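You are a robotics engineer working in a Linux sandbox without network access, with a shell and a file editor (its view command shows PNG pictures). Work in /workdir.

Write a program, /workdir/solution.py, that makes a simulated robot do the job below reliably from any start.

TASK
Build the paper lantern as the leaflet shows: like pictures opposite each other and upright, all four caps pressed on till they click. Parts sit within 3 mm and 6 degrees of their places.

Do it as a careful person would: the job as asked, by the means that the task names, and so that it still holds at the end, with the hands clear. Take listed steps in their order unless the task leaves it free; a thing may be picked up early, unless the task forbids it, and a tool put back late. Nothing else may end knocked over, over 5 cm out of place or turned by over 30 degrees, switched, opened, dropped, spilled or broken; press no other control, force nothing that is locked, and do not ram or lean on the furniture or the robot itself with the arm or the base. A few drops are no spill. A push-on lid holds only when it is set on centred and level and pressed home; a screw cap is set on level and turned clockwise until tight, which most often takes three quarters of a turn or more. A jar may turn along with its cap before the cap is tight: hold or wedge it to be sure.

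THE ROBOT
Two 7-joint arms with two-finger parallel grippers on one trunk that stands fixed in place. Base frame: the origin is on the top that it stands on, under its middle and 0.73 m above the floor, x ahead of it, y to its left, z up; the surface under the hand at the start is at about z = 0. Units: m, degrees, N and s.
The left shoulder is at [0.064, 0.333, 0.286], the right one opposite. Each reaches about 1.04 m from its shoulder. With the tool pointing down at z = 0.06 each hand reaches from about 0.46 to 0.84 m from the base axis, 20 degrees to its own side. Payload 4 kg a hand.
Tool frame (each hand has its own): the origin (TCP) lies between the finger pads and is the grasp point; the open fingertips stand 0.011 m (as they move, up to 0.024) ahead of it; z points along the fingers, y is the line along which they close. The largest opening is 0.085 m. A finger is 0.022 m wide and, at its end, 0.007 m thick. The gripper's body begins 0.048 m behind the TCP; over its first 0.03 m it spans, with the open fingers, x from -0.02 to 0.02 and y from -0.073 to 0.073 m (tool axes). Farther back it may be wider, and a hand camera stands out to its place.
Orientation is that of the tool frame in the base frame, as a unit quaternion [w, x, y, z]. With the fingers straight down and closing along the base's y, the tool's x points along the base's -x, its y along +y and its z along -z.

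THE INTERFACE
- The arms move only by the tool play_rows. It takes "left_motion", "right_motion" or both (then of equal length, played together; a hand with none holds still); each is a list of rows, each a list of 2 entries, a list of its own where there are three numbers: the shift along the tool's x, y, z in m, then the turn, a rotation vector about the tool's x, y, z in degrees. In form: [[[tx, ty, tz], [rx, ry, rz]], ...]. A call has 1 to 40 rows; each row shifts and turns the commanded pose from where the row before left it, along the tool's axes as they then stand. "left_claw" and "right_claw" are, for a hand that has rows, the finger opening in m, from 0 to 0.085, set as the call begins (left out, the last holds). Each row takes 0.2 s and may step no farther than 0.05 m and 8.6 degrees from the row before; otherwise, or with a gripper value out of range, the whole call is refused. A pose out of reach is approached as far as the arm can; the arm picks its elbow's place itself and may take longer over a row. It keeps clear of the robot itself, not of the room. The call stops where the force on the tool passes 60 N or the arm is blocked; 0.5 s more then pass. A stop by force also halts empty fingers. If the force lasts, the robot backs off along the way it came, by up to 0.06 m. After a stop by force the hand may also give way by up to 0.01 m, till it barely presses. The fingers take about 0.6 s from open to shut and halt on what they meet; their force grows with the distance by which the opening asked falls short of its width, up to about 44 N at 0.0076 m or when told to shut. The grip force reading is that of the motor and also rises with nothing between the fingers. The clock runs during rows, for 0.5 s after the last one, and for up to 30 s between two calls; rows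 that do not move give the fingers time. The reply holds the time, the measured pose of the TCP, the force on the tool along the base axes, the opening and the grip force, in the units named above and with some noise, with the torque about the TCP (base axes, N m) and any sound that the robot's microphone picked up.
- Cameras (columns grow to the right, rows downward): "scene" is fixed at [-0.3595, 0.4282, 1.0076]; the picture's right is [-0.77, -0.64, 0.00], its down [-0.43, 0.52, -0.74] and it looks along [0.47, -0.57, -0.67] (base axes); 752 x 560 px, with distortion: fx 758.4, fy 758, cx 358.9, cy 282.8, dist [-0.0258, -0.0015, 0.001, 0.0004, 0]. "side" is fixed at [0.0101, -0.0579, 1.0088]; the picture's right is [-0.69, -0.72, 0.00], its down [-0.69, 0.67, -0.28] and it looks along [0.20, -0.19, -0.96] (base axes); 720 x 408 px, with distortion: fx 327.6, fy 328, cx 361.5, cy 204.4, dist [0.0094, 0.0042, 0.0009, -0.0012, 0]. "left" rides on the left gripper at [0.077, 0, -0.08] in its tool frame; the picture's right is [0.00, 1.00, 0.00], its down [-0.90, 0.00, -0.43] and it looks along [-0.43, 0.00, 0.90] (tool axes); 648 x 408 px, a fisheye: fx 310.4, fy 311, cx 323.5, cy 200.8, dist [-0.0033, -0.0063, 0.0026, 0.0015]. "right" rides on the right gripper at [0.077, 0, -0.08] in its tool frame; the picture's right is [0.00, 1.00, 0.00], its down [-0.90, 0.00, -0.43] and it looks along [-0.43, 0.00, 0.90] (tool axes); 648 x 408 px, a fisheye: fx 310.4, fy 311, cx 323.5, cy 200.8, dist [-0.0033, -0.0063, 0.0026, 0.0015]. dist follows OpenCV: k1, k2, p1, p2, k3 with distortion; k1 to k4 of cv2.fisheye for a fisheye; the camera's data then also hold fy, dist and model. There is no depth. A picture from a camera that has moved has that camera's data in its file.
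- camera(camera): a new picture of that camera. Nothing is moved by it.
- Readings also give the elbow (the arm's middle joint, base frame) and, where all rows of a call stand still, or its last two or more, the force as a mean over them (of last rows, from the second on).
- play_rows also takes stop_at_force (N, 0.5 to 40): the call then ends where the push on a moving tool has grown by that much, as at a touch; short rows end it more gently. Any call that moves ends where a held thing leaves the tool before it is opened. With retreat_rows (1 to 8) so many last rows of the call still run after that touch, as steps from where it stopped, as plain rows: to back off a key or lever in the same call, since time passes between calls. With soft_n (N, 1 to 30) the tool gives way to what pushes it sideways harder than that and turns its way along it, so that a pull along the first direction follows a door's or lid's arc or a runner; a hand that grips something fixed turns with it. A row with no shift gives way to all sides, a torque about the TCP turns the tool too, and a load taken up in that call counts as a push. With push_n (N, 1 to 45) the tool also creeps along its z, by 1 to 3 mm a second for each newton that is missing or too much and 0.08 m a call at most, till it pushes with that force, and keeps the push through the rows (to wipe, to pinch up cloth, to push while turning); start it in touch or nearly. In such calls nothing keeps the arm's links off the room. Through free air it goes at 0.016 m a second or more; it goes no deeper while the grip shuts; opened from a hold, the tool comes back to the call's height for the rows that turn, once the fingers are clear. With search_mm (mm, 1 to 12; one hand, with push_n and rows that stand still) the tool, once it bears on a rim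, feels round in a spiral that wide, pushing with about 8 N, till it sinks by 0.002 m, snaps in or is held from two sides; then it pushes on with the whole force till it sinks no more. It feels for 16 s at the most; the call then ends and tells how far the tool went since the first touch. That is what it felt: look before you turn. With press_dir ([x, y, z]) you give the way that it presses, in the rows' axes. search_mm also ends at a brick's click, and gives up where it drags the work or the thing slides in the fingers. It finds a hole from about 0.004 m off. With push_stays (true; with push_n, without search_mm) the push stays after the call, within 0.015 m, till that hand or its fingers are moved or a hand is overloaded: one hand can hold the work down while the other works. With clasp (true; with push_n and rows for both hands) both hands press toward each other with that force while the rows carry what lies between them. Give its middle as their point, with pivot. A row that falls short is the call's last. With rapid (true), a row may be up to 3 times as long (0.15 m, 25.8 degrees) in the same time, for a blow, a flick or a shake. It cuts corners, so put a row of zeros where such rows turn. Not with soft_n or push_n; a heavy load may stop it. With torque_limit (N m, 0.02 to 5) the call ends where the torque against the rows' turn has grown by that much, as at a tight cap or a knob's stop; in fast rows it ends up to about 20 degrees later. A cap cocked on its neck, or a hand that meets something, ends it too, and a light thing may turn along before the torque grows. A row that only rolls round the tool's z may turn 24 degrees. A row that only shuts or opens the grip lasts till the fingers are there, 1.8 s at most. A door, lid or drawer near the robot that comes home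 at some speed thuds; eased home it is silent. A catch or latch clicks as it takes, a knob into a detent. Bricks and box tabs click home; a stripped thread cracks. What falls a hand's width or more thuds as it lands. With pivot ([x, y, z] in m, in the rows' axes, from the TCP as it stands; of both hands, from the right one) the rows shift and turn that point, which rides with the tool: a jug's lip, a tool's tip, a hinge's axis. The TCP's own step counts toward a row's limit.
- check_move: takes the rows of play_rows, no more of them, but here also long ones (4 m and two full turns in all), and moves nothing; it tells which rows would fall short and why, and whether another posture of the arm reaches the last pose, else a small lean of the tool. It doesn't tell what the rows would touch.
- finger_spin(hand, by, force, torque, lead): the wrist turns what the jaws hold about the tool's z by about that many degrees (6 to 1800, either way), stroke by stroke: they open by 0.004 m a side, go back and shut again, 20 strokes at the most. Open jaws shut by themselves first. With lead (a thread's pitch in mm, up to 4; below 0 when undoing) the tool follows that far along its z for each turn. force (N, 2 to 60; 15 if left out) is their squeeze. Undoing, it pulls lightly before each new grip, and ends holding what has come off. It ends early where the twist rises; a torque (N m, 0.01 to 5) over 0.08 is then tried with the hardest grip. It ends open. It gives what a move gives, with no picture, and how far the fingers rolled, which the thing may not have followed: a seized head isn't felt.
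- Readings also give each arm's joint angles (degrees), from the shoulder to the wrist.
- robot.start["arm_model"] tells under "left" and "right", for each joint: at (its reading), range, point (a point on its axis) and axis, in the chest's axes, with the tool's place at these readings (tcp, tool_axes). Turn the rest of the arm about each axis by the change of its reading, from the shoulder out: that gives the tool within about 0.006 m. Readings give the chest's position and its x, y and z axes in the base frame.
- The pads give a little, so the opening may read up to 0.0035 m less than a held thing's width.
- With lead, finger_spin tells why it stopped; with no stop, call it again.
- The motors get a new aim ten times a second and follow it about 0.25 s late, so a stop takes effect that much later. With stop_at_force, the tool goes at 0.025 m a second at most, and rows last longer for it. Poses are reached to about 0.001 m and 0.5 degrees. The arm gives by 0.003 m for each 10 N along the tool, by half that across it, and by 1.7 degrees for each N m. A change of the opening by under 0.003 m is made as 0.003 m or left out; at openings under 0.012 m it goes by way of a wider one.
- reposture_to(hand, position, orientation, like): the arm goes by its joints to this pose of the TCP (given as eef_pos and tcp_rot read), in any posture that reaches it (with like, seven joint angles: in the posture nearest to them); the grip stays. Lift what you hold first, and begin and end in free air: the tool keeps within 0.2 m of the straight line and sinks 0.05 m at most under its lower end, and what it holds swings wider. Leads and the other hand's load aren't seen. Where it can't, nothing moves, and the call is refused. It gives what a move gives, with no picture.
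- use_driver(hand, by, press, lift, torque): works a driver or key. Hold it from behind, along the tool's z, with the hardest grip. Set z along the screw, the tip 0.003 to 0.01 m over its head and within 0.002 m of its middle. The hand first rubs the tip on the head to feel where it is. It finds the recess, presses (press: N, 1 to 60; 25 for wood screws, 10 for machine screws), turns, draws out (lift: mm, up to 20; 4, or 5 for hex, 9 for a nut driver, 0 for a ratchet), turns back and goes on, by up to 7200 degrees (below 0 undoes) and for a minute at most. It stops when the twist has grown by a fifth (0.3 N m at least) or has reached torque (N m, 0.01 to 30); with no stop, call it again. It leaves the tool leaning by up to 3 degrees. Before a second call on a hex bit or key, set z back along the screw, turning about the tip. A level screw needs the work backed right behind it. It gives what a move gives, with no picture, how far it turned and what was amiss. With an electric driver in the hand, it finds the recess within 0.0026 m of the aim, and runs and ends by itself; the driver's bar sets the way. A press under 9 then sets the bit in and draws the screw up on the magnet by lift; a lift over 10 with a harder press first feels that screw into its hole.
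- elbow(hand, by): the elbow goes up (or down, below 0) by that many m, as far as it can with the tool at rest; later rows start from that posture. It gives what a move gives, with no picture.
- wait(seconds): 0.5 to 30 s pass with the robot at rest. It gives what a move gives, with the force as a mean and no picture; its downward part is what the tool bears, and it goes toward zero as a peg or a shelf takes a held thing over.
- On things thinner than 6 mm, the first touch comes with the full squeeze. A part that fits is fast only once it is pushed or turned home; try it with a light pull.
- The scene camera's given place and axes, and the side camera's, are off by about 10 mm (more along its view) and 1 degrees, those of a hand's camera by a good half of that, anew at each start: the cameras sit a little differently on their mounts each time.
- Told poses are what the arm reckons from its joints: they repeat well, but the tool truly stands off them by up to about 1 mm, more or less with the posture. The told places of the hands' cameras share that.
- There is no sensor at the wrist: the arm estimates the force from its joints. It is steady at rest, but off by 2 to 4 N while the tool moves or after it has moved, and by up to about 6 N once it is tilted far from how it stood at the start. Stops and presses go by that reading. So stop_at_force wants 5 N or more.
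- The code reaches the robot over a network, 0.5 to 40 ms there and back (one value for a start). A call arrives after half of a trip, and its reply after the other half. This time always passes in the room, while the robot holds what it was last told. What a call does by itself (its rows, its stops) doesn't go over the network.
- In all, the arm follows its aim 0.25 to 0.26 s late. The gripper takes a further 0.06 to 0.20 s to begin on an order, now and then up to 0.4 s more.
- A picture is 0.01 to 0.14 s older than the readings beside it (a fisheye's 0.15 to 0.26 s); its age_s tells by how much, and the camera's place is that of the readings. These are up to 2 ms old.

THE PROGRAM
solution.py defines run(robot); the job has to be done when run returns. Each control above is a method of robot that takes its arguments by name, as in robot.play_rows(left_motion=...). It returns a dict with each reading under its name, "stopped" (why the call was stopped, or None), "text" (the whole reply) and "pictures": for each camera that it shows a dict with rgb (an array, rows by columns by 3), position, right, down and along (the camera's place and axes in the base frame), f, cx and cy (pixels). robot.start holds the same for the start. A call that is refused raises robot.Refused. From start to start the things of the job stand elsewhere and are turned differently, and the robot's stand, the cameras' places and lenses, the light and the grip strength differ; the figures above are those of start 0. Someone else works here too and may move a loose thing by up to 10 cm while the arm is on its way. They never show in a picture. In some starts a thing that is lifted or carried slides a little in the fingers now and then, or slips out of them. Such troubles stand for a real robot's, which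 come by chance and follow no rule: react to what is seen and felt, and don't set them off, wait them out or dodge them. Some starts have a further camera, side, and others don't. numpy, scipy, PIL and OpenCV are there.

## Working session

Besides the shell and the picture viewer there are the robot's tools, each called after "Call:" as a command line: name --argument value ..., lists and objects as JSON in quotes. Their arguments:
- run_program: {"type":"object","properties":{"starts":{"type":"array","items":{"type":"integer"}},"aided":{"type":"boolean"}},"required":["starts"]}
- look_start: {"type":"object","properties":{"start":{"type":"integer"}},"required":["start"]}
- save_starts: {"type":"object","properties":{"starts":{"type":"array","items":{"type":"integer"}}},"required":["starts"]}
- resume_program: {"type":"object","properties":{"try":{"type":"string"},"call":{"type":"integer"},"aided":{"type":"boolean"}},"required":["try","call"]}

Start 0 reads:
time_s: 0.0
left_eef_pos: [0.3724, -0.057, 0.2739]
left_tcp_rot: [0.001, -0.002, 1.0, -0.001]
left_contact_force: [0.0, 0.0, 0.0]
left_torque: [0.0, 0.0, 0.0]
left_opening: 0.0851
left_grasp_force: 0.0
left_joint angles: [54.3, 27.0, 5.4, 77.2, -2.5, 75.8, 131.0]
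left_elbow: [0.1758, 0.177, 0.6601]
right_eef_pos: [0.4056, -0.5085, 0.3527]
right_tcp_rot: [0.002, 0.001, 1.0, 0.001]
right_contact_force: [0.0, 0.0, 0.0]
right_torque: [0.0, 0.0, 0.0]
right_opening: 0.0851
right_grasp_force: 0.0
right_joint angles: [0.5, 11.1, 35.1, 87.3, -6.6, 83.5, -145.2]
right_elbow: [0.1448, -0.3361, 0.6978]
chest position: [0.0, -0.0, 0.2857]
chest axes: [[1.0, -0.0002, 0.0], [0.0002, 1.0, 0.0], [0.0, 0.0, 1.0]]
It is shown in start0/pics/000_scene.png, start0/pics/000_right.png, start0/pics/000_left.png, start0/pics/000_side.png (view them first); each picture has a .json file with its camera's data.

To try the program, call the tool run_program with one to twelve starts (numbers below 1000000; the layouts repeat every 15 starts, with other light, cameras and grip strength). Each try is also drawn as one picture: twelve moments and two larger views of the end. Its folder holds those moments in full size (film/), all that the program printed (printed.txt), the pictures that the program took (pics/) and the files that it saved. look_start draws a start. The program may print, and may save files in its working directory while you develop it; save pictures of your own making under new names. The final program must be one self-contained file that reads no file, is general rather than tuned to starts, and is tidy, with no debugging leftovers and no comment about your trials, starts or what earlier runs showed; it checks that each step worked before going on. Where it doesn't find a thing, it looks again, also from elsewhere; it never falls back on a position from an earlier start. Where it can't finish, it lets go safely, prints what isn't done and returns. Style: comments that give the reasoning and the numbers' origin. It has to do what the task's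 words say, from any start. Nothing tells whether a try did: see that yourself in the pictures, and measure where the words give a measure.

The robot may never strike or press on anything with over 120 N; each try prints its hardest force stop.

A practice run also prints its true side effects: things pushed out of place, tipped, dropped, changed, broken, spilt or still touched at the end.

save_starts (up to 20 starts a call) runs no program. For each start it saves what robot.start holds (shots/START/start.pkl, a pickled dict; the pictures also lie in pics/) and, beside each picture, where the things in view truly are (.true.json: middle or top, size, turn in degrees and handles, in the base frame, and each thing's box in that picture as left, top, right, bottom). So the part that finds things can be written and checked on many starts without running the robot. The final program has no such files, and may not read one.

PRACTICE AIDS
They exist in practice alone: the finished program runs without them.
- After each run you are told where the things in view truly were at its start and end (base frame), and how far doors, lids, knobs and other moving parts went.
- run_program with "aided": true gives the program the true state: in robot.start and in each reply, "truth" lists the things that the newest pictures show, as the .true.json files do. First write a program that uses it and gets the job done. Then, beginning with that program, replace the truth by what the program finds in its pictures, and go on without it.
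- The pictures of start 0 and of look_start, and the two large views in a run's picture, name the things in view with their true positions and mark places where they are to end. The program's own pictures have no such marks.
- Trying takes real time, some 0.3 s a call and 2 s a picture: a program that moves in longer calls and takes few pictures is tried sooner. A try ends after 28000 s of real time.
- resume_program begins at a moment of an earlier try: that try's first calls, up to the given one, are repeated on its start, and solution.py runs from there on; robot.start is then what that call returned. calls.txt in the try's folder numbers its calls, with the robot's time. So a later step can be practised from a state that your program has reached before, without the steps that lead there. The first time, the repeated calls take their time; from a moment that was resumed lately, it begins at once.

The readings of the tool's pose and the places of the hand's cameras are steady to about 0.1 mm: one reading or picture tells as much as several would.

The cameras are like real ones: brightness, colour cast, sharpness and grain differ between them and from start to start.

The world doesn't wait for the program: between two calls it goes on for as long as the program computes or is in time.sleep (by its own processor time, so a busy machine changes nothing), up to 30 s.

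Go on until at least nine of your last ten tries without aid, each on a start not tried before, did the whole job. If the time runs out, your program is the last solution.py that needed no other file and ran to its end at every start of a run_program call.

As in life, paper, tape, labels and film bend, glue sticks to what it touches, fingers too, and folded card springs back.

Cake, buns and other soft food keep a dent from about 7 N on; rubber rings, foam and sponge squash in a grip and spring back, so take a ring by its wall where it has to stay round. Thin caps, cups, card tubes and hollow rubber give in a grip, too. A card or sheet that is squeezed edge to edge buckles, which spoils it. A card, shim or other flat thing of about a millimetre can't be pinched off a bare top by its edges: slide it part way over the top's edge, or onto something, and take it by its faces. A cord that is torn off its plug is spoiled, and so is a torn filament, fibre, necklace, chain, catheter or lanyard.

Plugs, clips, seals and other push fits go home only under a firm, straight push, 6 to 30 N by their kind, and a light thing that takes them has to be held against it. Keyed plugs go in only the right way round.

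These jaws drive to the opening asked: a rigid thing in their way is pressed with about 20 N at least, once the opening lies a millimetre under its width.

```bash
cd /workdir; ls -laR . | head -50; cat start0/pics/*.json; nproc; free -g; python3 -c "import cv2, scipy, numpy; print(cv2.__version__, scipy.__version__, numpy.__version__)"
```

```text
.:
total 16
drwxr-xr-x  4 agent agent 4096 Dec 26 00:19 .
drwxr-xr-x 22 root  root  4096 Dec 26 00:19 ..
drwxr-xr-x  2 agent agent 4096 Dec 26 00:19 pics
drwxr-xr-x  3 agent agent 4096 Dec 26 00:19 start0

./pics:
total 8
drwxr-xr-x 2 agent agent 4096 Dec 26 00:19 .
drwxr-xr-x 4 agent agent 4096 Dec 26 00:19 ..

./start0:
total 12
drwxr-xr-x 3 agent agent 4096 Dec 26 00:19 .
drwxr-xr-x 4 agent agent 4096 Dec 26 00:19 ..
drwxr-xr-x 2 agent agent 4096 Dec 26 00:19 pics

./start0/pics:
total 1928
drwxr-xr-x 2 agent agent   4096 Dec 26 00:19 .
drwxr-xr-x 3 agent agent   4096 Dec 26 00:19 ..
-rw-r--r-- 1 agent agent    270 Jan  1  1970 000_left.json
-rw-r--r-- 1 agent agent 384598 Jan  1  1970 000_left.png
-rw-r--r-- 1 agent agent    268 Jan  1  1970 000_right.json
-rw-r--r-- 1 agent agent 416554 Jan  1  1970 000_right.png
-rw-r--r-- 1 agent agent    276 Jan  1  1970 000_scene.json
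-rw-r--r-- 1 agent agent 622633 Jan  1  1970 000_scene.png
-rw-r--r-- 1 agent agent    275 Jan  1  1970 000_side.json
-rw-r--r-- 1 agent agent 519703 Jan  1  1970 000_side.png
{"position": [0.2957, -0.057, 0.3541], "right": [-0.0027, 1.0, -0.0], "down": [0.9017, 0.0026, 0.4324], "along": [0.4323, 0.0011, -0.9017], "f": 310.4, "cx": 323.5, "cy": 200.8, "fy": 311.0, "dist": [-0.0033, -0.0063, 0.0026, 0.0015], "model": "fisheye", "age_s": 0.199}{"position": [0.329, -0.5089, 0.4315], "right": [0.0028, 1.0, 0.003], "down": [0.901, -0.0038, 0.4337], "along": [0.4337, 0.0015, -0.901], "f": 310.4, "cx": 323.5, "cy": 200.8, "fy": 311.0, "dist": [-0.0033, -0.0063, 0.0026, 0.0015], "model": "fisheye", "age_s": 0.24}{"position": [-0.3595, 0.4282, 1.0076], "right": [-0.7709, -0.637, 0.0], "down": [-0.4298, 0.5202, -0.738], "along": [0.4701, -0.5689, -0.6748], "f": 758.4, "cx": 358.9, "cy": 282.8, "fy": 758.0, "dist": [-0.0258, -0.0015, 0.001, 0.0004, 0], "model": "radial", "age_s": 0.017}{"position": [0.0101, -0.0579, 1.0088], "right": [-0.6939, -0.72, 0.0], "down": [-0.6911, 0.666, -0.2807], "along": [0.2021, -0.1948, -0.9598], "f": 327.6, "cx": 361.5, "cy": 204.4, "fy": 328.0, "dist": [0.0094, 0.0042, 0.0009, -0.0012, 0], "model": "radial", "age_s": 0.027}2
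               total        used        free      shared  buff/cache   available
Mem:               3           0           3           0           0           3
Swap:              0           0           0
4.12.0 1.16.1 2.3.5
```

View /workdir/start0/pics/000_scene.png

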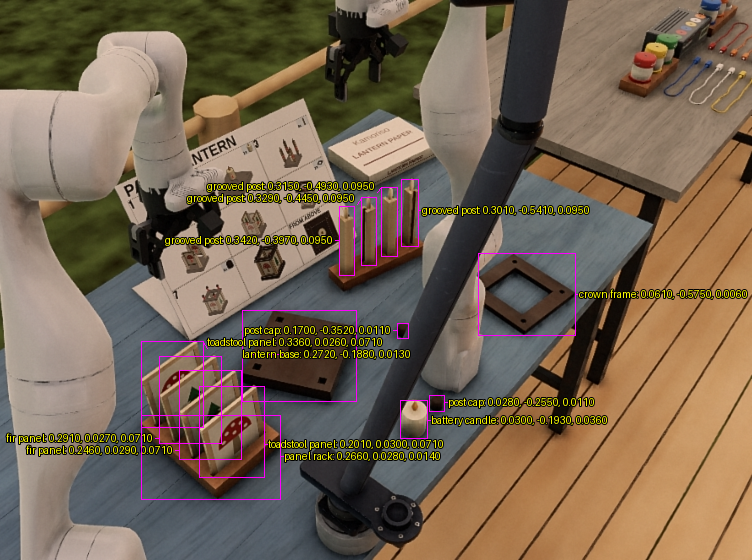

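View /workdir/start0/pics/000_right.png

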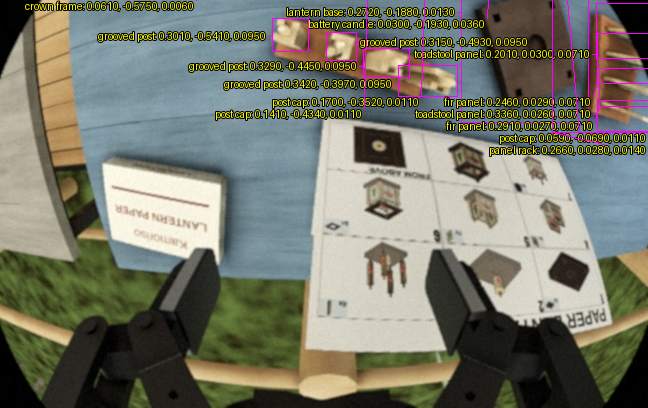

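View /workdir/start0/pics/000_left.png

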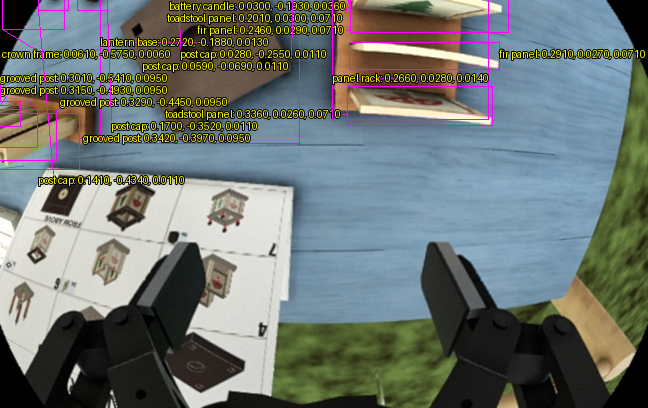

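View /workdir/start0/pics/000_side.png

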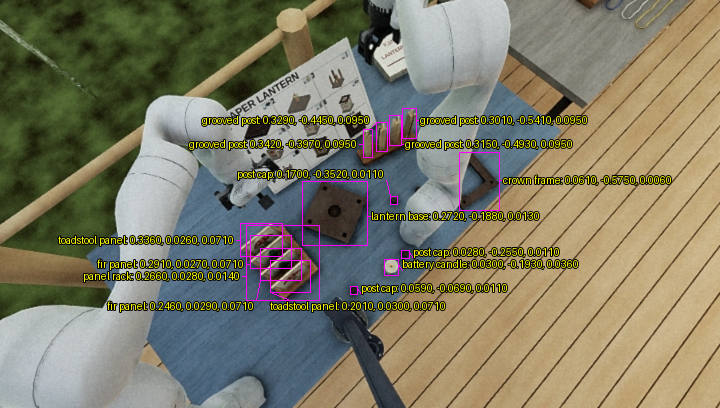

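Call:
save_starts --starts '[0,1,2,3,4,5,6,7,8,9,10,11,12,13,14,15,16,17,18,19]'

```text
shots/0: start.pkl, pics/000_scene.true.json, pics/000_right.true.json, pics/000_left.true.json, pics/000_side.true.json
shots/1: start.pkl, pics/000_scene.true.json, pics/000_right.true.json, pics/000_left.true.json, pics/000_side.true.json
shots/2: start.pkl, pics/000_scene.true.json, pics/000_right.true.json, pics/000_left.true.json, pics/000_side.true.json
shots/3: start.pkl, pics/000_scene.true.json, pics/000_right.true.json, pics/000_left.true.json, pics/000_side.true.json
shots/4: start.pkl, pics/000_scene.true.json, pics/000_right.true.json, pics/000_left.true.json, pics/000_side.true.json
shots/5: start.pkl, pics/000_scene.true.json, pics/000_right.true.json, pics/000_left.true.json, pics/000_side.true.json
shots/6: start.pkl, pics/000_scene.true.json, pics/000_right.true.json, pics/000_left.true.json, pics/000_side.true.json
shots/7: start.pkl, pics/000_scene.true.json, pics/000_right.true.json, pics/000_left.true.json, pics/000_side.true.json
shots/8: start.pkl, pics/000_scene.true.json, pics/000_right.true.json, pics/000_left.true.json, pics/000_side.true.json
shots/9: start.pkl, pics/000_scene.true.json, pics/000_right.true.json, pics/000_left.true.json, pics/000_side.true.json
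shots/10: start.pkl, pics/000_scene.true.json, pics/000_right.true.json, pics/000_left.true.json, pics/000_side.true.json
shots/11: start.pkl, pics/000_scene.true.json, pics/000_right.true.json, pics/000_left.true.json, pics/000_side.true.json
shots/12: start.pkl, pics/000_scene.true.json, pics/000_right.true.json, pics/000_left.true.json, pics/000_side.true.json
shots/13: start.pkl, pics/000_scene.true.json, pics/000_right.true.json, pics/000_left.true.json, pics/000_side.true.json
shots/14: start.pkl, pics/000_scene.true.json, pics/000_right.true.json, pics/000_left.true.json, pics/000_side.true.json
shots/15: start.pkl, pics/000_scene.true.json, pics/000_right.true.json, pics/000_left.true.json, pics/000_side.true.json
shots/16: start.pkl, pics/000_scene.true.json, pics/000_right.true.json, pics/000_left.true.json, pics/000_side.true.json
shots/17: start.pkl, pics/000_scene.true.json, pics/000_right.true.json, pics/000_left.true.json, pics/000_side.true.json
shots/18: start.pkl, pics/000_scene.true.json, pics/000_right.true.json, pics/000_left.true.json, pics/000_side.true.json
shots/19: start.pkl, pics/000_scene.true.json, pics/000_right.true.json, pics/000_left.true.json, pics/000_side.true.json
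```

```bash
cd /workdir; ls shots/0 shots/0/pics; cat shots/0/pics/000_scene.true.json; echo; python3 -c "
import pickle
d=pickle.load(open('shots/0/start.pkl','rb'))
for k,v in d.items():
    if k=='pictures':
        for c,p in v.items(): print(c,{a:(b if a!='rgb' else b.shape) for a,b in p.items()})
    else: print(k,':',v)
"
```

```text
shots/0:
pics
start.pkl

shots/0/pics:
000_left.json
000_left.png
000_left.true.json
000_right.json
000_right.png
000_right.true.json
000_scene.json
000_scene.png
000_scene.true.json
000_side.json
000_side.png
000_side.true.json
{"time_s": 0.0, "things": [{"name": "lantern base", "centre": [0.272, -0.188, 0.013], "size": [0.156, 0.156, 0.026], "yaw": -66.0, "tilt": 0, "foot_top_z": [0.0, 0.026], "box": [242, 310, 356, 401]}, {"name": "battery candle", "centre": [0.03, -0.193, 0.036], "size": [0.04, 0.04, 0.072], "yaw": 2.0, "tilt": 0, "foot_top_z": [0.0, 0.072], "box": [400, 400, 427, 438]}, {"name": "grooved post", "centre": [0.342, -0.397, 0.095], "size": [0.02, 0.02, 0.169], "yaw": -106.0, "tilt": 0, "foot_top_z": [0.01, 0.179], "box": [339, 206, 354, 275]}, {"name": "grooved post", "centre": [0.329, -0.445, 0.095], "size": [0.02, 0.02, 0.169], "yaw": -16.0, "tilt": 0, "foot_top_z": [0.01, 0.179], "box": [361, 197, 376, 265]}, {"name": "grooved post", "centre": [0.315, -0.493, 0.095], "size": [0.02, 0.02, 0.169], "yaw": -106.0, "tilt": 0, "foot_top_z": [0.01, 0.179], "box": [381, 187, 397, 256]}, {"name": "grooved post", "centre": [0.301, -0.541, 0.095], "size": [0.02, 0.02, 0.169], "yaw": 164.0, "tilt": 0, "foot_top_z": [0.01, 0.179], "box": [401, 179, 418, 246]}, {"name": "toadstool panel", "centre": [0.201, 0.03, 0.071], "size": [0.104, 0.005, 0.13], "yaw": -92.0, "tilt": 2, "foot_top_z": [0.006, 0.136], "box": [199, 386, 264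, 477]}, {"name": "fir panel", "centre": [0.246, 0.029, 0.071], "size": [0.104, 0.005, 0.13], "yaw": -92.0, "tilt": 2, "foot_top_z": [0.006, 0.136], "box": [179, 370, 241, 459]}, {"name": "toadstool panel", "centre": [0.336, 0.026, 0.071], "size": [0.104, 0.005, 0.13], "yaw": -92.0, "tilt": 2, "foot_top_z": [0.006, 0.136], "box": [141, 341, 203, 427]}, {"name": "fir panel", "centre": [0.291, 0.027, 0.071], "size": [0.104, 0.005, 0.13], "yaw": -92.0, "tilt": 2, "foot_top_z": [0.006, 0.136], "box": [159, 356, 221, 443]}, {"name": "crown frame", "centre": [0.061, -0.575, 0.006], "size": [0.152, 0.152, 0.012], "yaw": -9.0, "tilt": 0, "foot_top_z": [0.0, 0.012], "box": [478, 253, 575, 335]}, {"name": "post cap", "centre": [0.059, -0.069, 0.011], "size": [0.022, 0.022, 0.022], "yaw": -114.0, "tilt": 0, "foot_top_z": [0.0, 0.022]}, {"name": "post cap", "centre": [0.028, -0.255, 0.011], "size": [0.022, 0.022, 0.022], "yaw": 112.0, "tilt": 0, "foot_top_z": [0.0, 0.022], "box": [429, 395, 444, 411]}, {"name": "post cap", "centre": [0.17, -0.352, 0.011], "size": [0.022, 0.022, 0.022], "yaw": 143.0, "tilt": 0, "foot_top_z": [0.0, 0.022], "box": [397, 323, 408, 338]}, {"name": "post cap", "centre": [0.141, -0.434, 0.011], "size": [0.022, 0.022, 0.022], "yaw": -18.0, "tilt": 0, "foot_top_z": [0.0, 0.022]}, {"name": "panel rack", "centre": [0.266, 0.028, 0.014], "size": [0.132, 0.18, 0.028], "yaw": -92.0, "tilt": 0, "foot_top_z": [0.0, 0.028], "box": [141, 415, 280, 499]}]}
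stopped : None
text : time_s: 0.0
left_eef_pos: [0.3724, -0.057, 0.2739]
left_tcp_rot: [0.001, -0.002, 1.0, -0.001]
left_contact_force: [0.0, 0.0, 0.0]
left_torque: [0.0, 0.0, 0.0]
left_opening: 0.0851
left_grasp_force: 0.0
left_joint angles: [54.3, 27.0, 5.4, 77.2, -2.5, 75.8, 131.0]
left_elbow: [0.1758, 0.177, 0.6601]
right_eef_pos: [0.4056, -0.5085, 0.3527]
right_tcp_rot: [0.002, 0.001, 1.0, 0.001]
right_contact_force: [0.0, 0.0, 0.0]
right_torque: [0.0, 0.0, 0.0]
right_opening: 0.0851
right_grasp_force: 0.0
right_joint angles: [0.5, 11.1, 35.1, 87.3, -6.6, 83.5, -145.2]
right_elbow: [0.1448, -0.3361, 0.6978]
chest position: [0.0, -0.0, 0.2857]
chest axes: [[1.0, -0.0002, 0.0], [0.0002, 1.0, 0.0], [0.0, 0.0, 1.0]]
time_s : 0.0
left_eef_pos : [0.3724, -0.057, 0.2739]
left_tcp_rot : [0.001, -0.002, 1.0, -0.001]
left_contact_force : [0.0, 0.0, 0.0]
left_torque : [0.0, 0.0, 0.0]
left_opening : 0.0851
left_grasp_force : 0.0
left_joint angles : [54.3, 27.0, 5.4, 77.2, -2.5, 75.8, 131.0]
left_elbow : [0.1758, 0.177, 0.6601]
right_eef_pos : [0.4056, -0.5085, 0.3527]
right_tcp_rot : [0.002, 0.001, 1.0, 0.001]
right_contact_force : [0.0, 0.0, 0.0]
right_torque : [0.0, 0.0, 0.0]
right_opening : 0.0851
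right_grasp_force : 0.0
right_joint angles : [0.5, 11.1, 35.1, 87.3, -6.6, 83.5, -145.2]
right_elbow : [0.1448, -0.3361, 0.6978]
chest position : [0.0, -0.0, 0.2857]
chest axes : [[1.0, -0.0002, 0.0], [0.0002, 1.0, 0.0], [0.0, 0.0, 1.0]]
scene {'position': array([-0.3595,  0.4282,  1.0076]), 'right': array([-0.7709, -0.637 ,  0.    ]), 'down': array([-0.4298,  0.5202, -0.738 ]), 'along': array([ 0.4701, -0.5689, -0.6748]), 'f': 758.4, 'cx': 358.9, 'cy': 282.8, 'fy': 758.0, 'dist': array([-0.0258, -0.0015,  0.001 ,  0.0004,  0.    ]), 'model': 'radial', 'age_s': 0.017, 'rgb': (560, 752, 3)}
right {'position': array([ 0.329 , -0.5089,  0.4315]), 'right': array([0.0028, 1.    , 0.003 ]), 'down': array([ 0.901 , -0.0038,  0.4337]), 'along': array([ 0.4337,  0.0015, -0.901 ]), 'f': 310.4, 'cx': 323.5, 'cy': 200.8, 'fy': 311.0, 'dist': array([-0.0033, -0.0063,  0.0026,  0.0015]), 'model': 'fisheye', 'age_s': 0.24, 'rgb': (408, 648, 3)}
left {'position': array([ 0.2957, -0.057 ,  0.3541]), 'right': array([-0.0027,  1.    , -0.    ]), 'down': array([0.9017, 0.0026, 0.4324]), 'along': array([ 0.4323,  0.0011, -0.9017]), 'f': 310.4, 'cx': 323.5, 'cy': 200.8, 'fy': 311.0, 'dist': array([-0.0033, -0.0063,  0.0026,  0.0015]), 'model': 'fisheye', 'age_s': 0.199, 'rgb': (408, 648, 3)}
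side {'position': array([ 0.0101, -0.0579,  1.0088]), 'right': array([-0.6939, -0.72  ,  0.    ]), 'down': array([-0.6911,  0.666 , -0.2807]), 'along': array([ 0.2021, -0.1948, -0.9598]), 'f': 327.6, 'cx': 361.5, 'cy': 204.4, 'fy': 328.0, 'dist': array([ 0.0094,  0.0042,  0.0009, -0.0012,  0.    ]), 'model': 'radial', 'age_s': 0.027, 'rgb': (408, 720, 3)}
arm_model : {'left': {'at': [54.26, 27.03, 5.41, 77.17, -2.52, 75.81, 130.98], 'range': [[-175.0, 175.0], [-126.0, 126.0], [-175.0, 175.0], [2.0, 145.0], [-175.0, 175.0], [-117.0, 117.0], [-175.0, 175.0]], 'point': [[0.06, 0.33, -0.1283], [0.0644, 0.3331, 0.0], [0.1254, 0.2592, 0.1874], [0.1764, 0.1775, 0.3746], [0.3046, 0.0212, 0.3235], [0.3721, -0.0563, 0.2978], [0.3722, -0.0566, 0.1303]], 'axis': [[0.0, 0.0, -1.0], [0.8117, 0.584, 0.0], [0.2655, -0.3689, 0.8907], [0.7591, 0.6496, 0.0428], [0.6385, -0.7301, -0.2434], [0.7528, 0.6583, 0.0001], [0.0012, -0.0012, -1.0]], 'slides': [False, False, False, False, False, False, False], 'tcp': [0.3724, -0.0568, -0.0117], 'tool_axes': [[-1.0, -0.0033, -0.0012], [-0.0033, 1.0, -0.0013], [0.0012, -0.0012, -1.0]]}, 'right': {'at': [0.46, 11.13, 35.12, 87.32, -6.61, 83.51, -145.22], 'range': [[-175.0, 175.0], [-126.0, 126.0], [-175.0, 175.0], [2.0, 145.0], [-175.0, 175.0], [-117.0, 117.0], [-175.0, 175.0]], 'point': [[0.06, -0.33, -0.1283], [0.06, -0.3354, 0.0], [0.1007, -0.3414, 0.2065], [0.1449, -0.3359, 0.4122], [0.3184, -0.449, 0.3882], [0.4048, -0.5091, 0.3763], [0.4054, -0.5086, 0.2089]], 'axis': [[0.0, 0.0, 1.0], [-0.008, 1.0, 0.0], [-0.1931, -0.0015, -0.9812], [0.5579, 0.8224, -0.1111], [-0.8153, 0.5682, 0.1118], [0.5721, 0.8202, 0.0032], [-0.0029, -0.0019, 1.0]], 'slides': [False, False, False, False, False, False, False], 'tcp': [0.4058, -0.5083, 0.0668], 'tool_axes': [[-1.0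, 0.0021, -0.0029], [0.0021, 1.0, 0.0019], [0.0029, 0.0019, -1.0]]}}
```

```bash
cd /workdir; python3 -c "
import json,glob,pickle
for s in range(20):
    d=pickle.load(open(f'shots/{s}/start.pkl','rb'))
    print('== start',s,list(d['pictures']), d['left_eef_pos'], d['right_eef_pos'], d['chest position'], d['left_joint angles'], d['right_joint angles'], d['arm_model']['left']['point'][0], d['arm_model']['right']['point'][0])
    seen={}
    for f in glob.glob(f'shots/{s}/pics/*.true.json'):
        for t in json.load(open(f))['things']:
            seen[(t['name'],tuple(t['centre']))]=t
    for k in sorted(seen):
        t=seen[k]
        print('   ',t['name'],t['centre'],t['size'],t['yaw'],t['tilt'],{a:b for a,b in t.items() if a not in ('name','centre','size','yaw','tilt','box','foot_top_z')} or '')
" > /tmp/all.txt; head -120 /tmp/all.txt
```

```text
== start 0 ['scene', 'right', 'left', 'side'] [0.3724, -0.057, 0.2739] [0.4056, -0.5085, 0.3527] [0.0, -0.0, 0.2857] [54.3, 27.0, 5.4, 77.2, -2.5, 75.8, 131.0] [0.5, 11.1, 35.1, 87.3, -6.6, 83.5, -145.2] [0.06, 0.33, -0.1283] [0.06, -0.33, -0.1283]
    battery candle [0.03, -0.193, 0.036] [0.04, 0.04, 0.072] 2.0 0 
    crown frame [0.061, -0.575, 0.006] [0.152, 0.152, 0.012] -9.0 0 
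    fir panel [0.246, 0.029, 0.071] [0.104, 0.005, 0.13] -92.0 2 
    fir panel [0.291, 0.027, 0.071] [0.104, 0.005, 0.13] -92.0 2 
    grooved post [0.301, -0.541, 0.095] [0.02, 0.02, 0.169] 164.0 0 
    grooved post [0.315, -0.493, 0.095] [0.02, 0.02, 0.169] -106.0 0 
    grooved post [0.329, -0.445, 0.095] [0.02, 0.02, 0.169] -16.0 0 
    grooved post [0.342, -0.397, 0.095] [0.02, 0.02, 0.169] -106.0 0 
    lantern base [0.272, -0.188, 0.013] [0.156, 0.156, 0.026] -66.0 0 
    panel rack [0.266, 0.028, 0.014] [0.132, 0.18, 0.028] -92.0 0 
    post cap [0.028, -0.255, 0.011] [0.022, 0.022, 0.022] 112.0 0 
    post cap [0.059, -0.069, 0.011] [0.022, 0.022, 0.022] -114.0 0 
    post cap [0.141, -0.434, 0.011] [0.022, 0.022, 0.022] -18.0 0 
    post cap [0.17, -0.352, 0.011] [0.022, 0.022, 0.022] 143.0 0 
    toadstool panel [0.201, 0.03, 0.071] [0.104, 0.005, 0.13] -92.0 2 
    toadstool panel [0.336, 0.026, 0.071] [0.104, 0.005, 0.13] -92.0 2 
== start 1 ['scene', 'right', 'left', 'side'] [0.4505, 0.0891, 0.3144] [0.4832, -0.2499, 0.2542] [0.0001, 0.0, 0.2857] [17.3, 22.4, -21.6, 78.7, 8.1, 80.4, 141.4] [-26.5, 30.0, -57.5, 91.6, 26.2, 72.9, 144.5] [0.06, 0.33, -0.1283] [0.06, -0.33, -0.1283]
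    battery candle [0.104, -0.151, 0.036] [0.04, 0.04, 0.072] -104.0 0 
    crown frame [0.094, -0.49, 0.006] [0.152, 0.152, 0.012] 14.0 0 
    fir panel [0.251, 0.139, 0.071] [0.104, 0.005, 0.13] -90.0 2 
    fir panel [0.296, 0.139, 0.071] [0.104, 0.005, 0.13] -90.0 2 
    grooved post [0.289, -0.468, 0.095] [0.02, 0.02, 0.169] 164.0 0 
    grooved post [0.303, -0.42, 0.095] [0.02, 0.02, 0.169] -106.0 0 
    grooved post [0.317, -0.372, 0.095] [0.02, 0.02, 0.169] -16.0 0 
    grooved post [0.331, -0.324, 0.095] [0.02, 0.02, 0.169] -106.0 0 
    lantern base [0.276, -0.162, 0.013] [0.156, 0.156, 0.026] -162.0 0 
    paper lantern leaflet [0.515, -0.074, 0.133] [0.42, 0.193, 0.265] -86.0 0 
    post cap [0.049, -0.189, 0.011] [0.022, 0.022, 0.022] -118.0 0 
    post cap [0.09, 0.031, 0.011] [0.022, 0.022, 0.022] -101.0 0 
    post cap [0.099, 0.167, 0.011] [0.022, 0.022, 0.022] 59.0 0 
    post cap [0.126, -0.009, 0.011] [0.022, 0.022, 0.022] -177.0 0 
    toadstool panel [0.206, 0.139, 0.071] [0.104, 0.005, 0.13] -90.0 2 
    toadstool panel [0.341, 0.139, 0.071] [0.104, 0.005, 0.13] -90.0 2 
== start 2 ['scene', 'right', 'left', 'side'] [0.4742, 0.6221, 0.2776] [0.3688, 0.0741, 0.3526] [-0.0001, -0.0, 0.2858] [-19.7, 29.4, 26.5, 74.9, -12.9, 78.6, -134.2] [54.5, 27.4, 3.7, 62.1, -1.7, 90.6, 128.8] [0.06, 0.33, -0.1283] [0.06, -0.33, -0.1283]
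    battery candle [0.283, 0.047, 0.036] [0.04, 0.04, 0.072] 121.0 0 
    crown frame [0.712, 0.42, 0.006] [0.152, 0.152, 0.012] -63.0 0 
    fir panel [0.14, 0.145, 0.071] [0.104, 0.005, 0.13] 53.0 2 
    fir panel [0.175, 0.117, 0.071] [0.104, 0.005, 0.13] 53.0 2 
    grooved post [0.385, 0.414, 0.095] [0.02, 0.02, 0.169] 47.0 0 
    grooved post [0.419, 0.451, 0.095] [0.02, 0.02, 0.169] 137.0 0 
    grooved post [0.453, 0.488, 0.095] [0.02, 0.02, 0.169] 47.0 0 
    grooved post [0.487, 0.524, 0.095] [0.02, 0.02, 0.169] -43.0 0 
    lantern base [0.348, 0.228, 0.013] [0.156, 0.156, 0.026] 96.0 0 
    paper lantern leaflet [0.262, 0.535, 0.133] [0.42, 0.193, 0.265] 37.0 0 
    post cap [0.443, 0.371, 0.011] [0.022, 0.022, 0.022] -121.0 0 
    post cap [0.456, 0.119, 0.011] [0.022, 0.022, 0.022] 53.0 0 
    post cap [0.566, 0.173, 0.011] [0.022, 0.022, 0.022] 19.0 0 
    post cap [0.632, 0.243, 0.011] [0.022, 0.022, 0.022] -62.0 0 
    toadstool panel [0.104, 0.172, 0.071] [0.104, 0.005, 0.13] 53.0 2 
    toadstool panel [0.211, 0.09, 0.071] [0.104, 0.005, 0.13] 53.0 2 
== start 3 ['scene', 'right', 'left', 'side'] [0.4497, 0.0936, 0.3116] [0.4495, -0.3051, 0.3082] [-0.0001, -0.0001, 0.2858] [15.5, 22.4, -23.6, 79.7, 8.9, 79.7, 141.0] [-47.4, 37.1, -88.4, 91.4, 37.1, 87.9, 137.8] [0.06, 0.33, -0.1283] [0.06, -0.33, -0.1283]
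    battery candle [0.621, -0.165, 0.036] [0.04, 0.04, 0.072] -122.0 0 
    crown frame [0.51, 0.35, 0.006] [0.152, 0.152, 0.012] 96.0 0 
    fir panel [0.431, -0.273, 0.071] [0.104, 0.005, 0.13] 57.0 2 
    fir panel [0.468, -0.297, 0.071] [0.104, 0.005, 0.13] 57.0 2 
    grooved post [0.37, 0.16, 0.095] [0.02, 0.02, 0.169] 90.0 0 
    grooved post [0.37, 0.21, 0.095] [0.02, 0.02, 0.169] -180.0 0 
    grooved post [0.37, 0.26, 0.095] [0.02, 0.02, 0.169] 90.0 0 
    grooved post [0.37, 0.31, 0.095] [0.02, 0.02, 0.169] 0.0 0 
    lantern base [0.468, 0.016, 0.013] [0.156, 0.156, 0.026] 157.0 0 
    panel rack [0.451, -0.286, 0.014] [0.132, 0.18, 0.028] 57.0 0 
    post cap [0.409, -0.129, 0.011] [0.022, 0.022, 0.022] -164.0 0 
    post cap [0.618, -0.009, 0.011] [0.022, 0.022, 0.022] 107.0 0 
    post cap [0.636, 0.055, 0.011] [0.022, 0.022, 0.022] 165.0 0 
    post cap [0.639, 0.172, 0.011] [0.022, 0.022, 0.022] 50.0 0 
    toadstool panel [0.393, -0.249, 0.071] [0.104, 0.005, 0.13] 57.0 2 
    toadstool panel [0.506, -0.322, 0.071] [0.104, 0.005, 0.13] 57.0 2 
== start 4 ['scene', 'right', 'left', 'side'] [0.5396, -0.0589, 0.3065] [0.4154, -0.4697, 0.308] [-0.0, 0.0002, 0.2859] [40.0, 46.6, 3.6, 35.9, -2.7, 97.7, 142.3] [25.4, 15.4, 60.9, 95.8, -13.8, 76.9, -142.2] [0.06, 0.33, -0.1283] [0.06, -0.33, -0.1283]
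    battery candle [-0.049, -0.154, 0.036] [0.04, 0.04, 0.072] 4.0 0 
    crown frame [0.032, -0.529, 0.006] [0.152, 0.152, 0.012] 106.0 0 
    fir panel [0.143, 0.023, 0.071] [0.104, 0.005, 0.13] -92.0 2 
    fir panel [0.188, 0.022, 0.071] [0.104, 0.005, 0.13] -92.0 2 
    grooved post [0.178, -0.407, 0.095] [0.02, 0.02, 0.169] -61.0 0 
    grooved post [0.202, -0.451, 0.095] [0.02, 0.02, 0.169] 29.0 0 
    grooved post [0.226, -0.495, 0.095] [0.02, 0.02, 0.169] -61.0 0 
    grooved post [0.25, -0.538, 0.095] [0.02, 0.02, 0.169] -151.0 0 
    lantern base [0.105, -0.169, 0.013] [0.156, 0.156, 0.026] -96.0 0 
    paper lantern leaflet [0.407, -0.204, 0.133] [0.42, 0.193, 0.265] -90.0 0 
    post cap [-0.108, -0.333, 0.011] [0.022, 0.022, 0.022] -5.0 0 
    post cap [-0.027, -0.314, 0.011] [0.022, 0.022, 0.022] -84.0 0 
    post cap [0.247, -0.12, 0.011] [0.022, 0.022, 0.022] 151.0 0 
    post cap [0.26, -0.26, 0.011] [0.022, 0.022, 0.022] 152.0 0 
    toadstool panel [0.098, 0.025, 0.071] [0.104, 0.005, 0.13] -92.0 2 
    toadstool panel [0.233, 0.02, 0.071] [0.104, 0.005, 0.13] -92.0 2 
== start 5 ['scene', 'right', 'left', 'side'] [0.4458, 0.6062, 0.2812] [0.3746, 0.0321, 0.2722] [0.0, -0.0, 0.2857] [-20.6, 24.5, 23.3, 81.5, -9.7, 76.0, -135.6] [48.4, 24.9, -0.6, 80.9, 0.2, 74.2, 130.9] [0.06, 0.33, -0.1283] [0.06, -0.33, -0.1283]
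    battery candle [0.371, -0.004, 0.036] [0.04, 0.04, 0.072] -135.0 0 
    crown frame [0.689, 0.441, 0.006] [0.152, 0.152, 0.012] -24.0 0 
    fir panel [0.16, 0.063, 0.071] [0.104, 0.005, 0.13] 64.0 2 
    fir panel [0.201, 0.044, 0.071] [0.104, 0.005, 0.13] 64.0 2 
    grooved post [0.453, 0.424, 0.095] [0.02, 0.02, 0.169] 49.0 0 
    grooved post [0.487, 0.462, 0.095] [0.02, 0.02, 0.169] 139.0 0 
    grooved post [0.52, 0.499, 0.095] [0.02, 0.02, 0.169] 49.0 0 
    grooved post [0.553, 0.537, 0.095] [0.02, 0.02, 0.169] -41.0 0 
    lantern base [0.403, 0.237, 0.013] [0.156, 0.156, 0.026] -160.0 0 
    paper lantern leaflet [0.259, 0.551, 0.133] [0.42, 0.193, 0.265] 36.0 0 
    post cap [0.221, 0.211, 0.011] [0.022, 0.022, 0.022] -88.0 0 
    post cap [0.452, 0.093, 0.011] [0.022, 0.022, 0.022] 66.0 0 
    post cap [0.468, 0.043, 0.011] [0.022, 0.022, 0.022] -26.0 0 
    post cap [0.507, 0.322, 0.011] [0.022, 0.022, 0.022] -109.0 0 
    toadstool panel [0.12, 0.083, 0.071] [0.104, 0.005, 0.13] 64.0 2 
    toadstool panel [0.242, 0.024, 0.071] [0.104, 0.005, 0.13] 64.0 2 
== start 6 ['scene', 'right', 'left', 'side'] [0.4479, 0.1041, 0.2936] [0.509, -0.3168, 0.2742] [0.0001, -0.0, 0.286] [13.1, 22.2, -24.9, 83.6, 9.4, 76.3, 141.3] [-35.6, 33.4, -62.3, 85.5, 29.8, 78.9, 151.6] [0.06, 0.33, -0.1283] [0.06, -0.33, -0.1283]
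    battery candle [0.523, 0.038, 0.036] [0.04, 0.04, 0.072] -4.0 0 
    crown frame [0.525, 0.17, 0.006] [0.152, 0.152, 0.012] -89.0 0 
    fir panel [0.509, -0.285, 0.071] [0.104, 0.005, 0.13] 85.0 2 
    fir panel [0.554, -0.289, 0.071] [0.104, 0.005, 0.13] 85.0 2 
    grooved post [0.327, 0.203, 0.095] [0.02, 0.02, 0.169] 71.0 0 
    grooved post [0.343, 0.25, 0.095] [0.02, 0.02, 0.169] 161.0 0 
    grooved post [0.36, 0.297, 0.095] [0.02, 0.02, 0.169] 71.0 0 
    grooved post [0.376, 0.344, 0.095] [0.02, 0.02, 0.169] -19.0 0 
    lantern base [0.384, -0.021, 0.013] [0.156, 0.156, 0.026] 14.0 0 
    panel rack [0.533, -0.287, 0.014] [0.132, 0.18, 0.028] 85.0 0 
    post cap [0.56, -0.032, 0.011] [0.022, 0.022, 0.022] 48.0 0 
    post cap [0.593, -0.158, 0.011] [0.022, 0.022, 0.022] 120.0 0 
    post cap [0.657, 0.087, 0.011] [0.022, 0.022, 0.022] 124.0 0 
    post cap [0.66, 0.024, 0.011] [0.022, 0.022, 0.022] 83.0 0 
    toadstool panel [0.464, -0.281, 0.071] [0.104, 0.005, 0.13] 85.0 2 
    toadstool panel [0.598, -0.292, 0.071] [0.104, 0.005, 0.13] 85.0 2 
== start 7 ['scene', 'right', 'left', 'side'] [0.4675, 0.5899, 0.2525] [0.3755, 0.0195, 0.2506] [-0.0, 0.0, 0.2858] [-16.9, 27.0, 24.6, 83.3, -11.4, 72.2, -137.3] [45.5, 24.8, -3.3, 85.4, 1.4, 69.8, 131.0] [0.06, 0.33, -0.1283] [0.06, -0.33, -0.1283]
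```

```bash
cd /workdir; python3 -c "
import cv2,numpy as np
ims=[cv2.imread(f'shots/{s}/pics/000_scene.png') for s in range(16)]
print([i.shape for i in ims])
for k in range(4):
    a=[cv2.resize(i,(752,560)) for i in ims[4*k:4*k+4]]
    cv2.imwrite(f'/tmp/scene{k}.png',np.vstack([np.hstack(a[:2]),np.hstack(a[2:])]))
"
```

```text
[(560, 752, 3), (560, 752, 3), (560, 752, 3), (560, 752, 3), (560, 752, 3), (560, 752, 3), (560, 752, 3), (560, 752, 3), (560, 752, 3), (560, 752, 3), (560, 752, 3), (560, 752, 3), (560, 752, 3), (560, 752, 3), (560, 752, 3), (560, 752, 3)]
```

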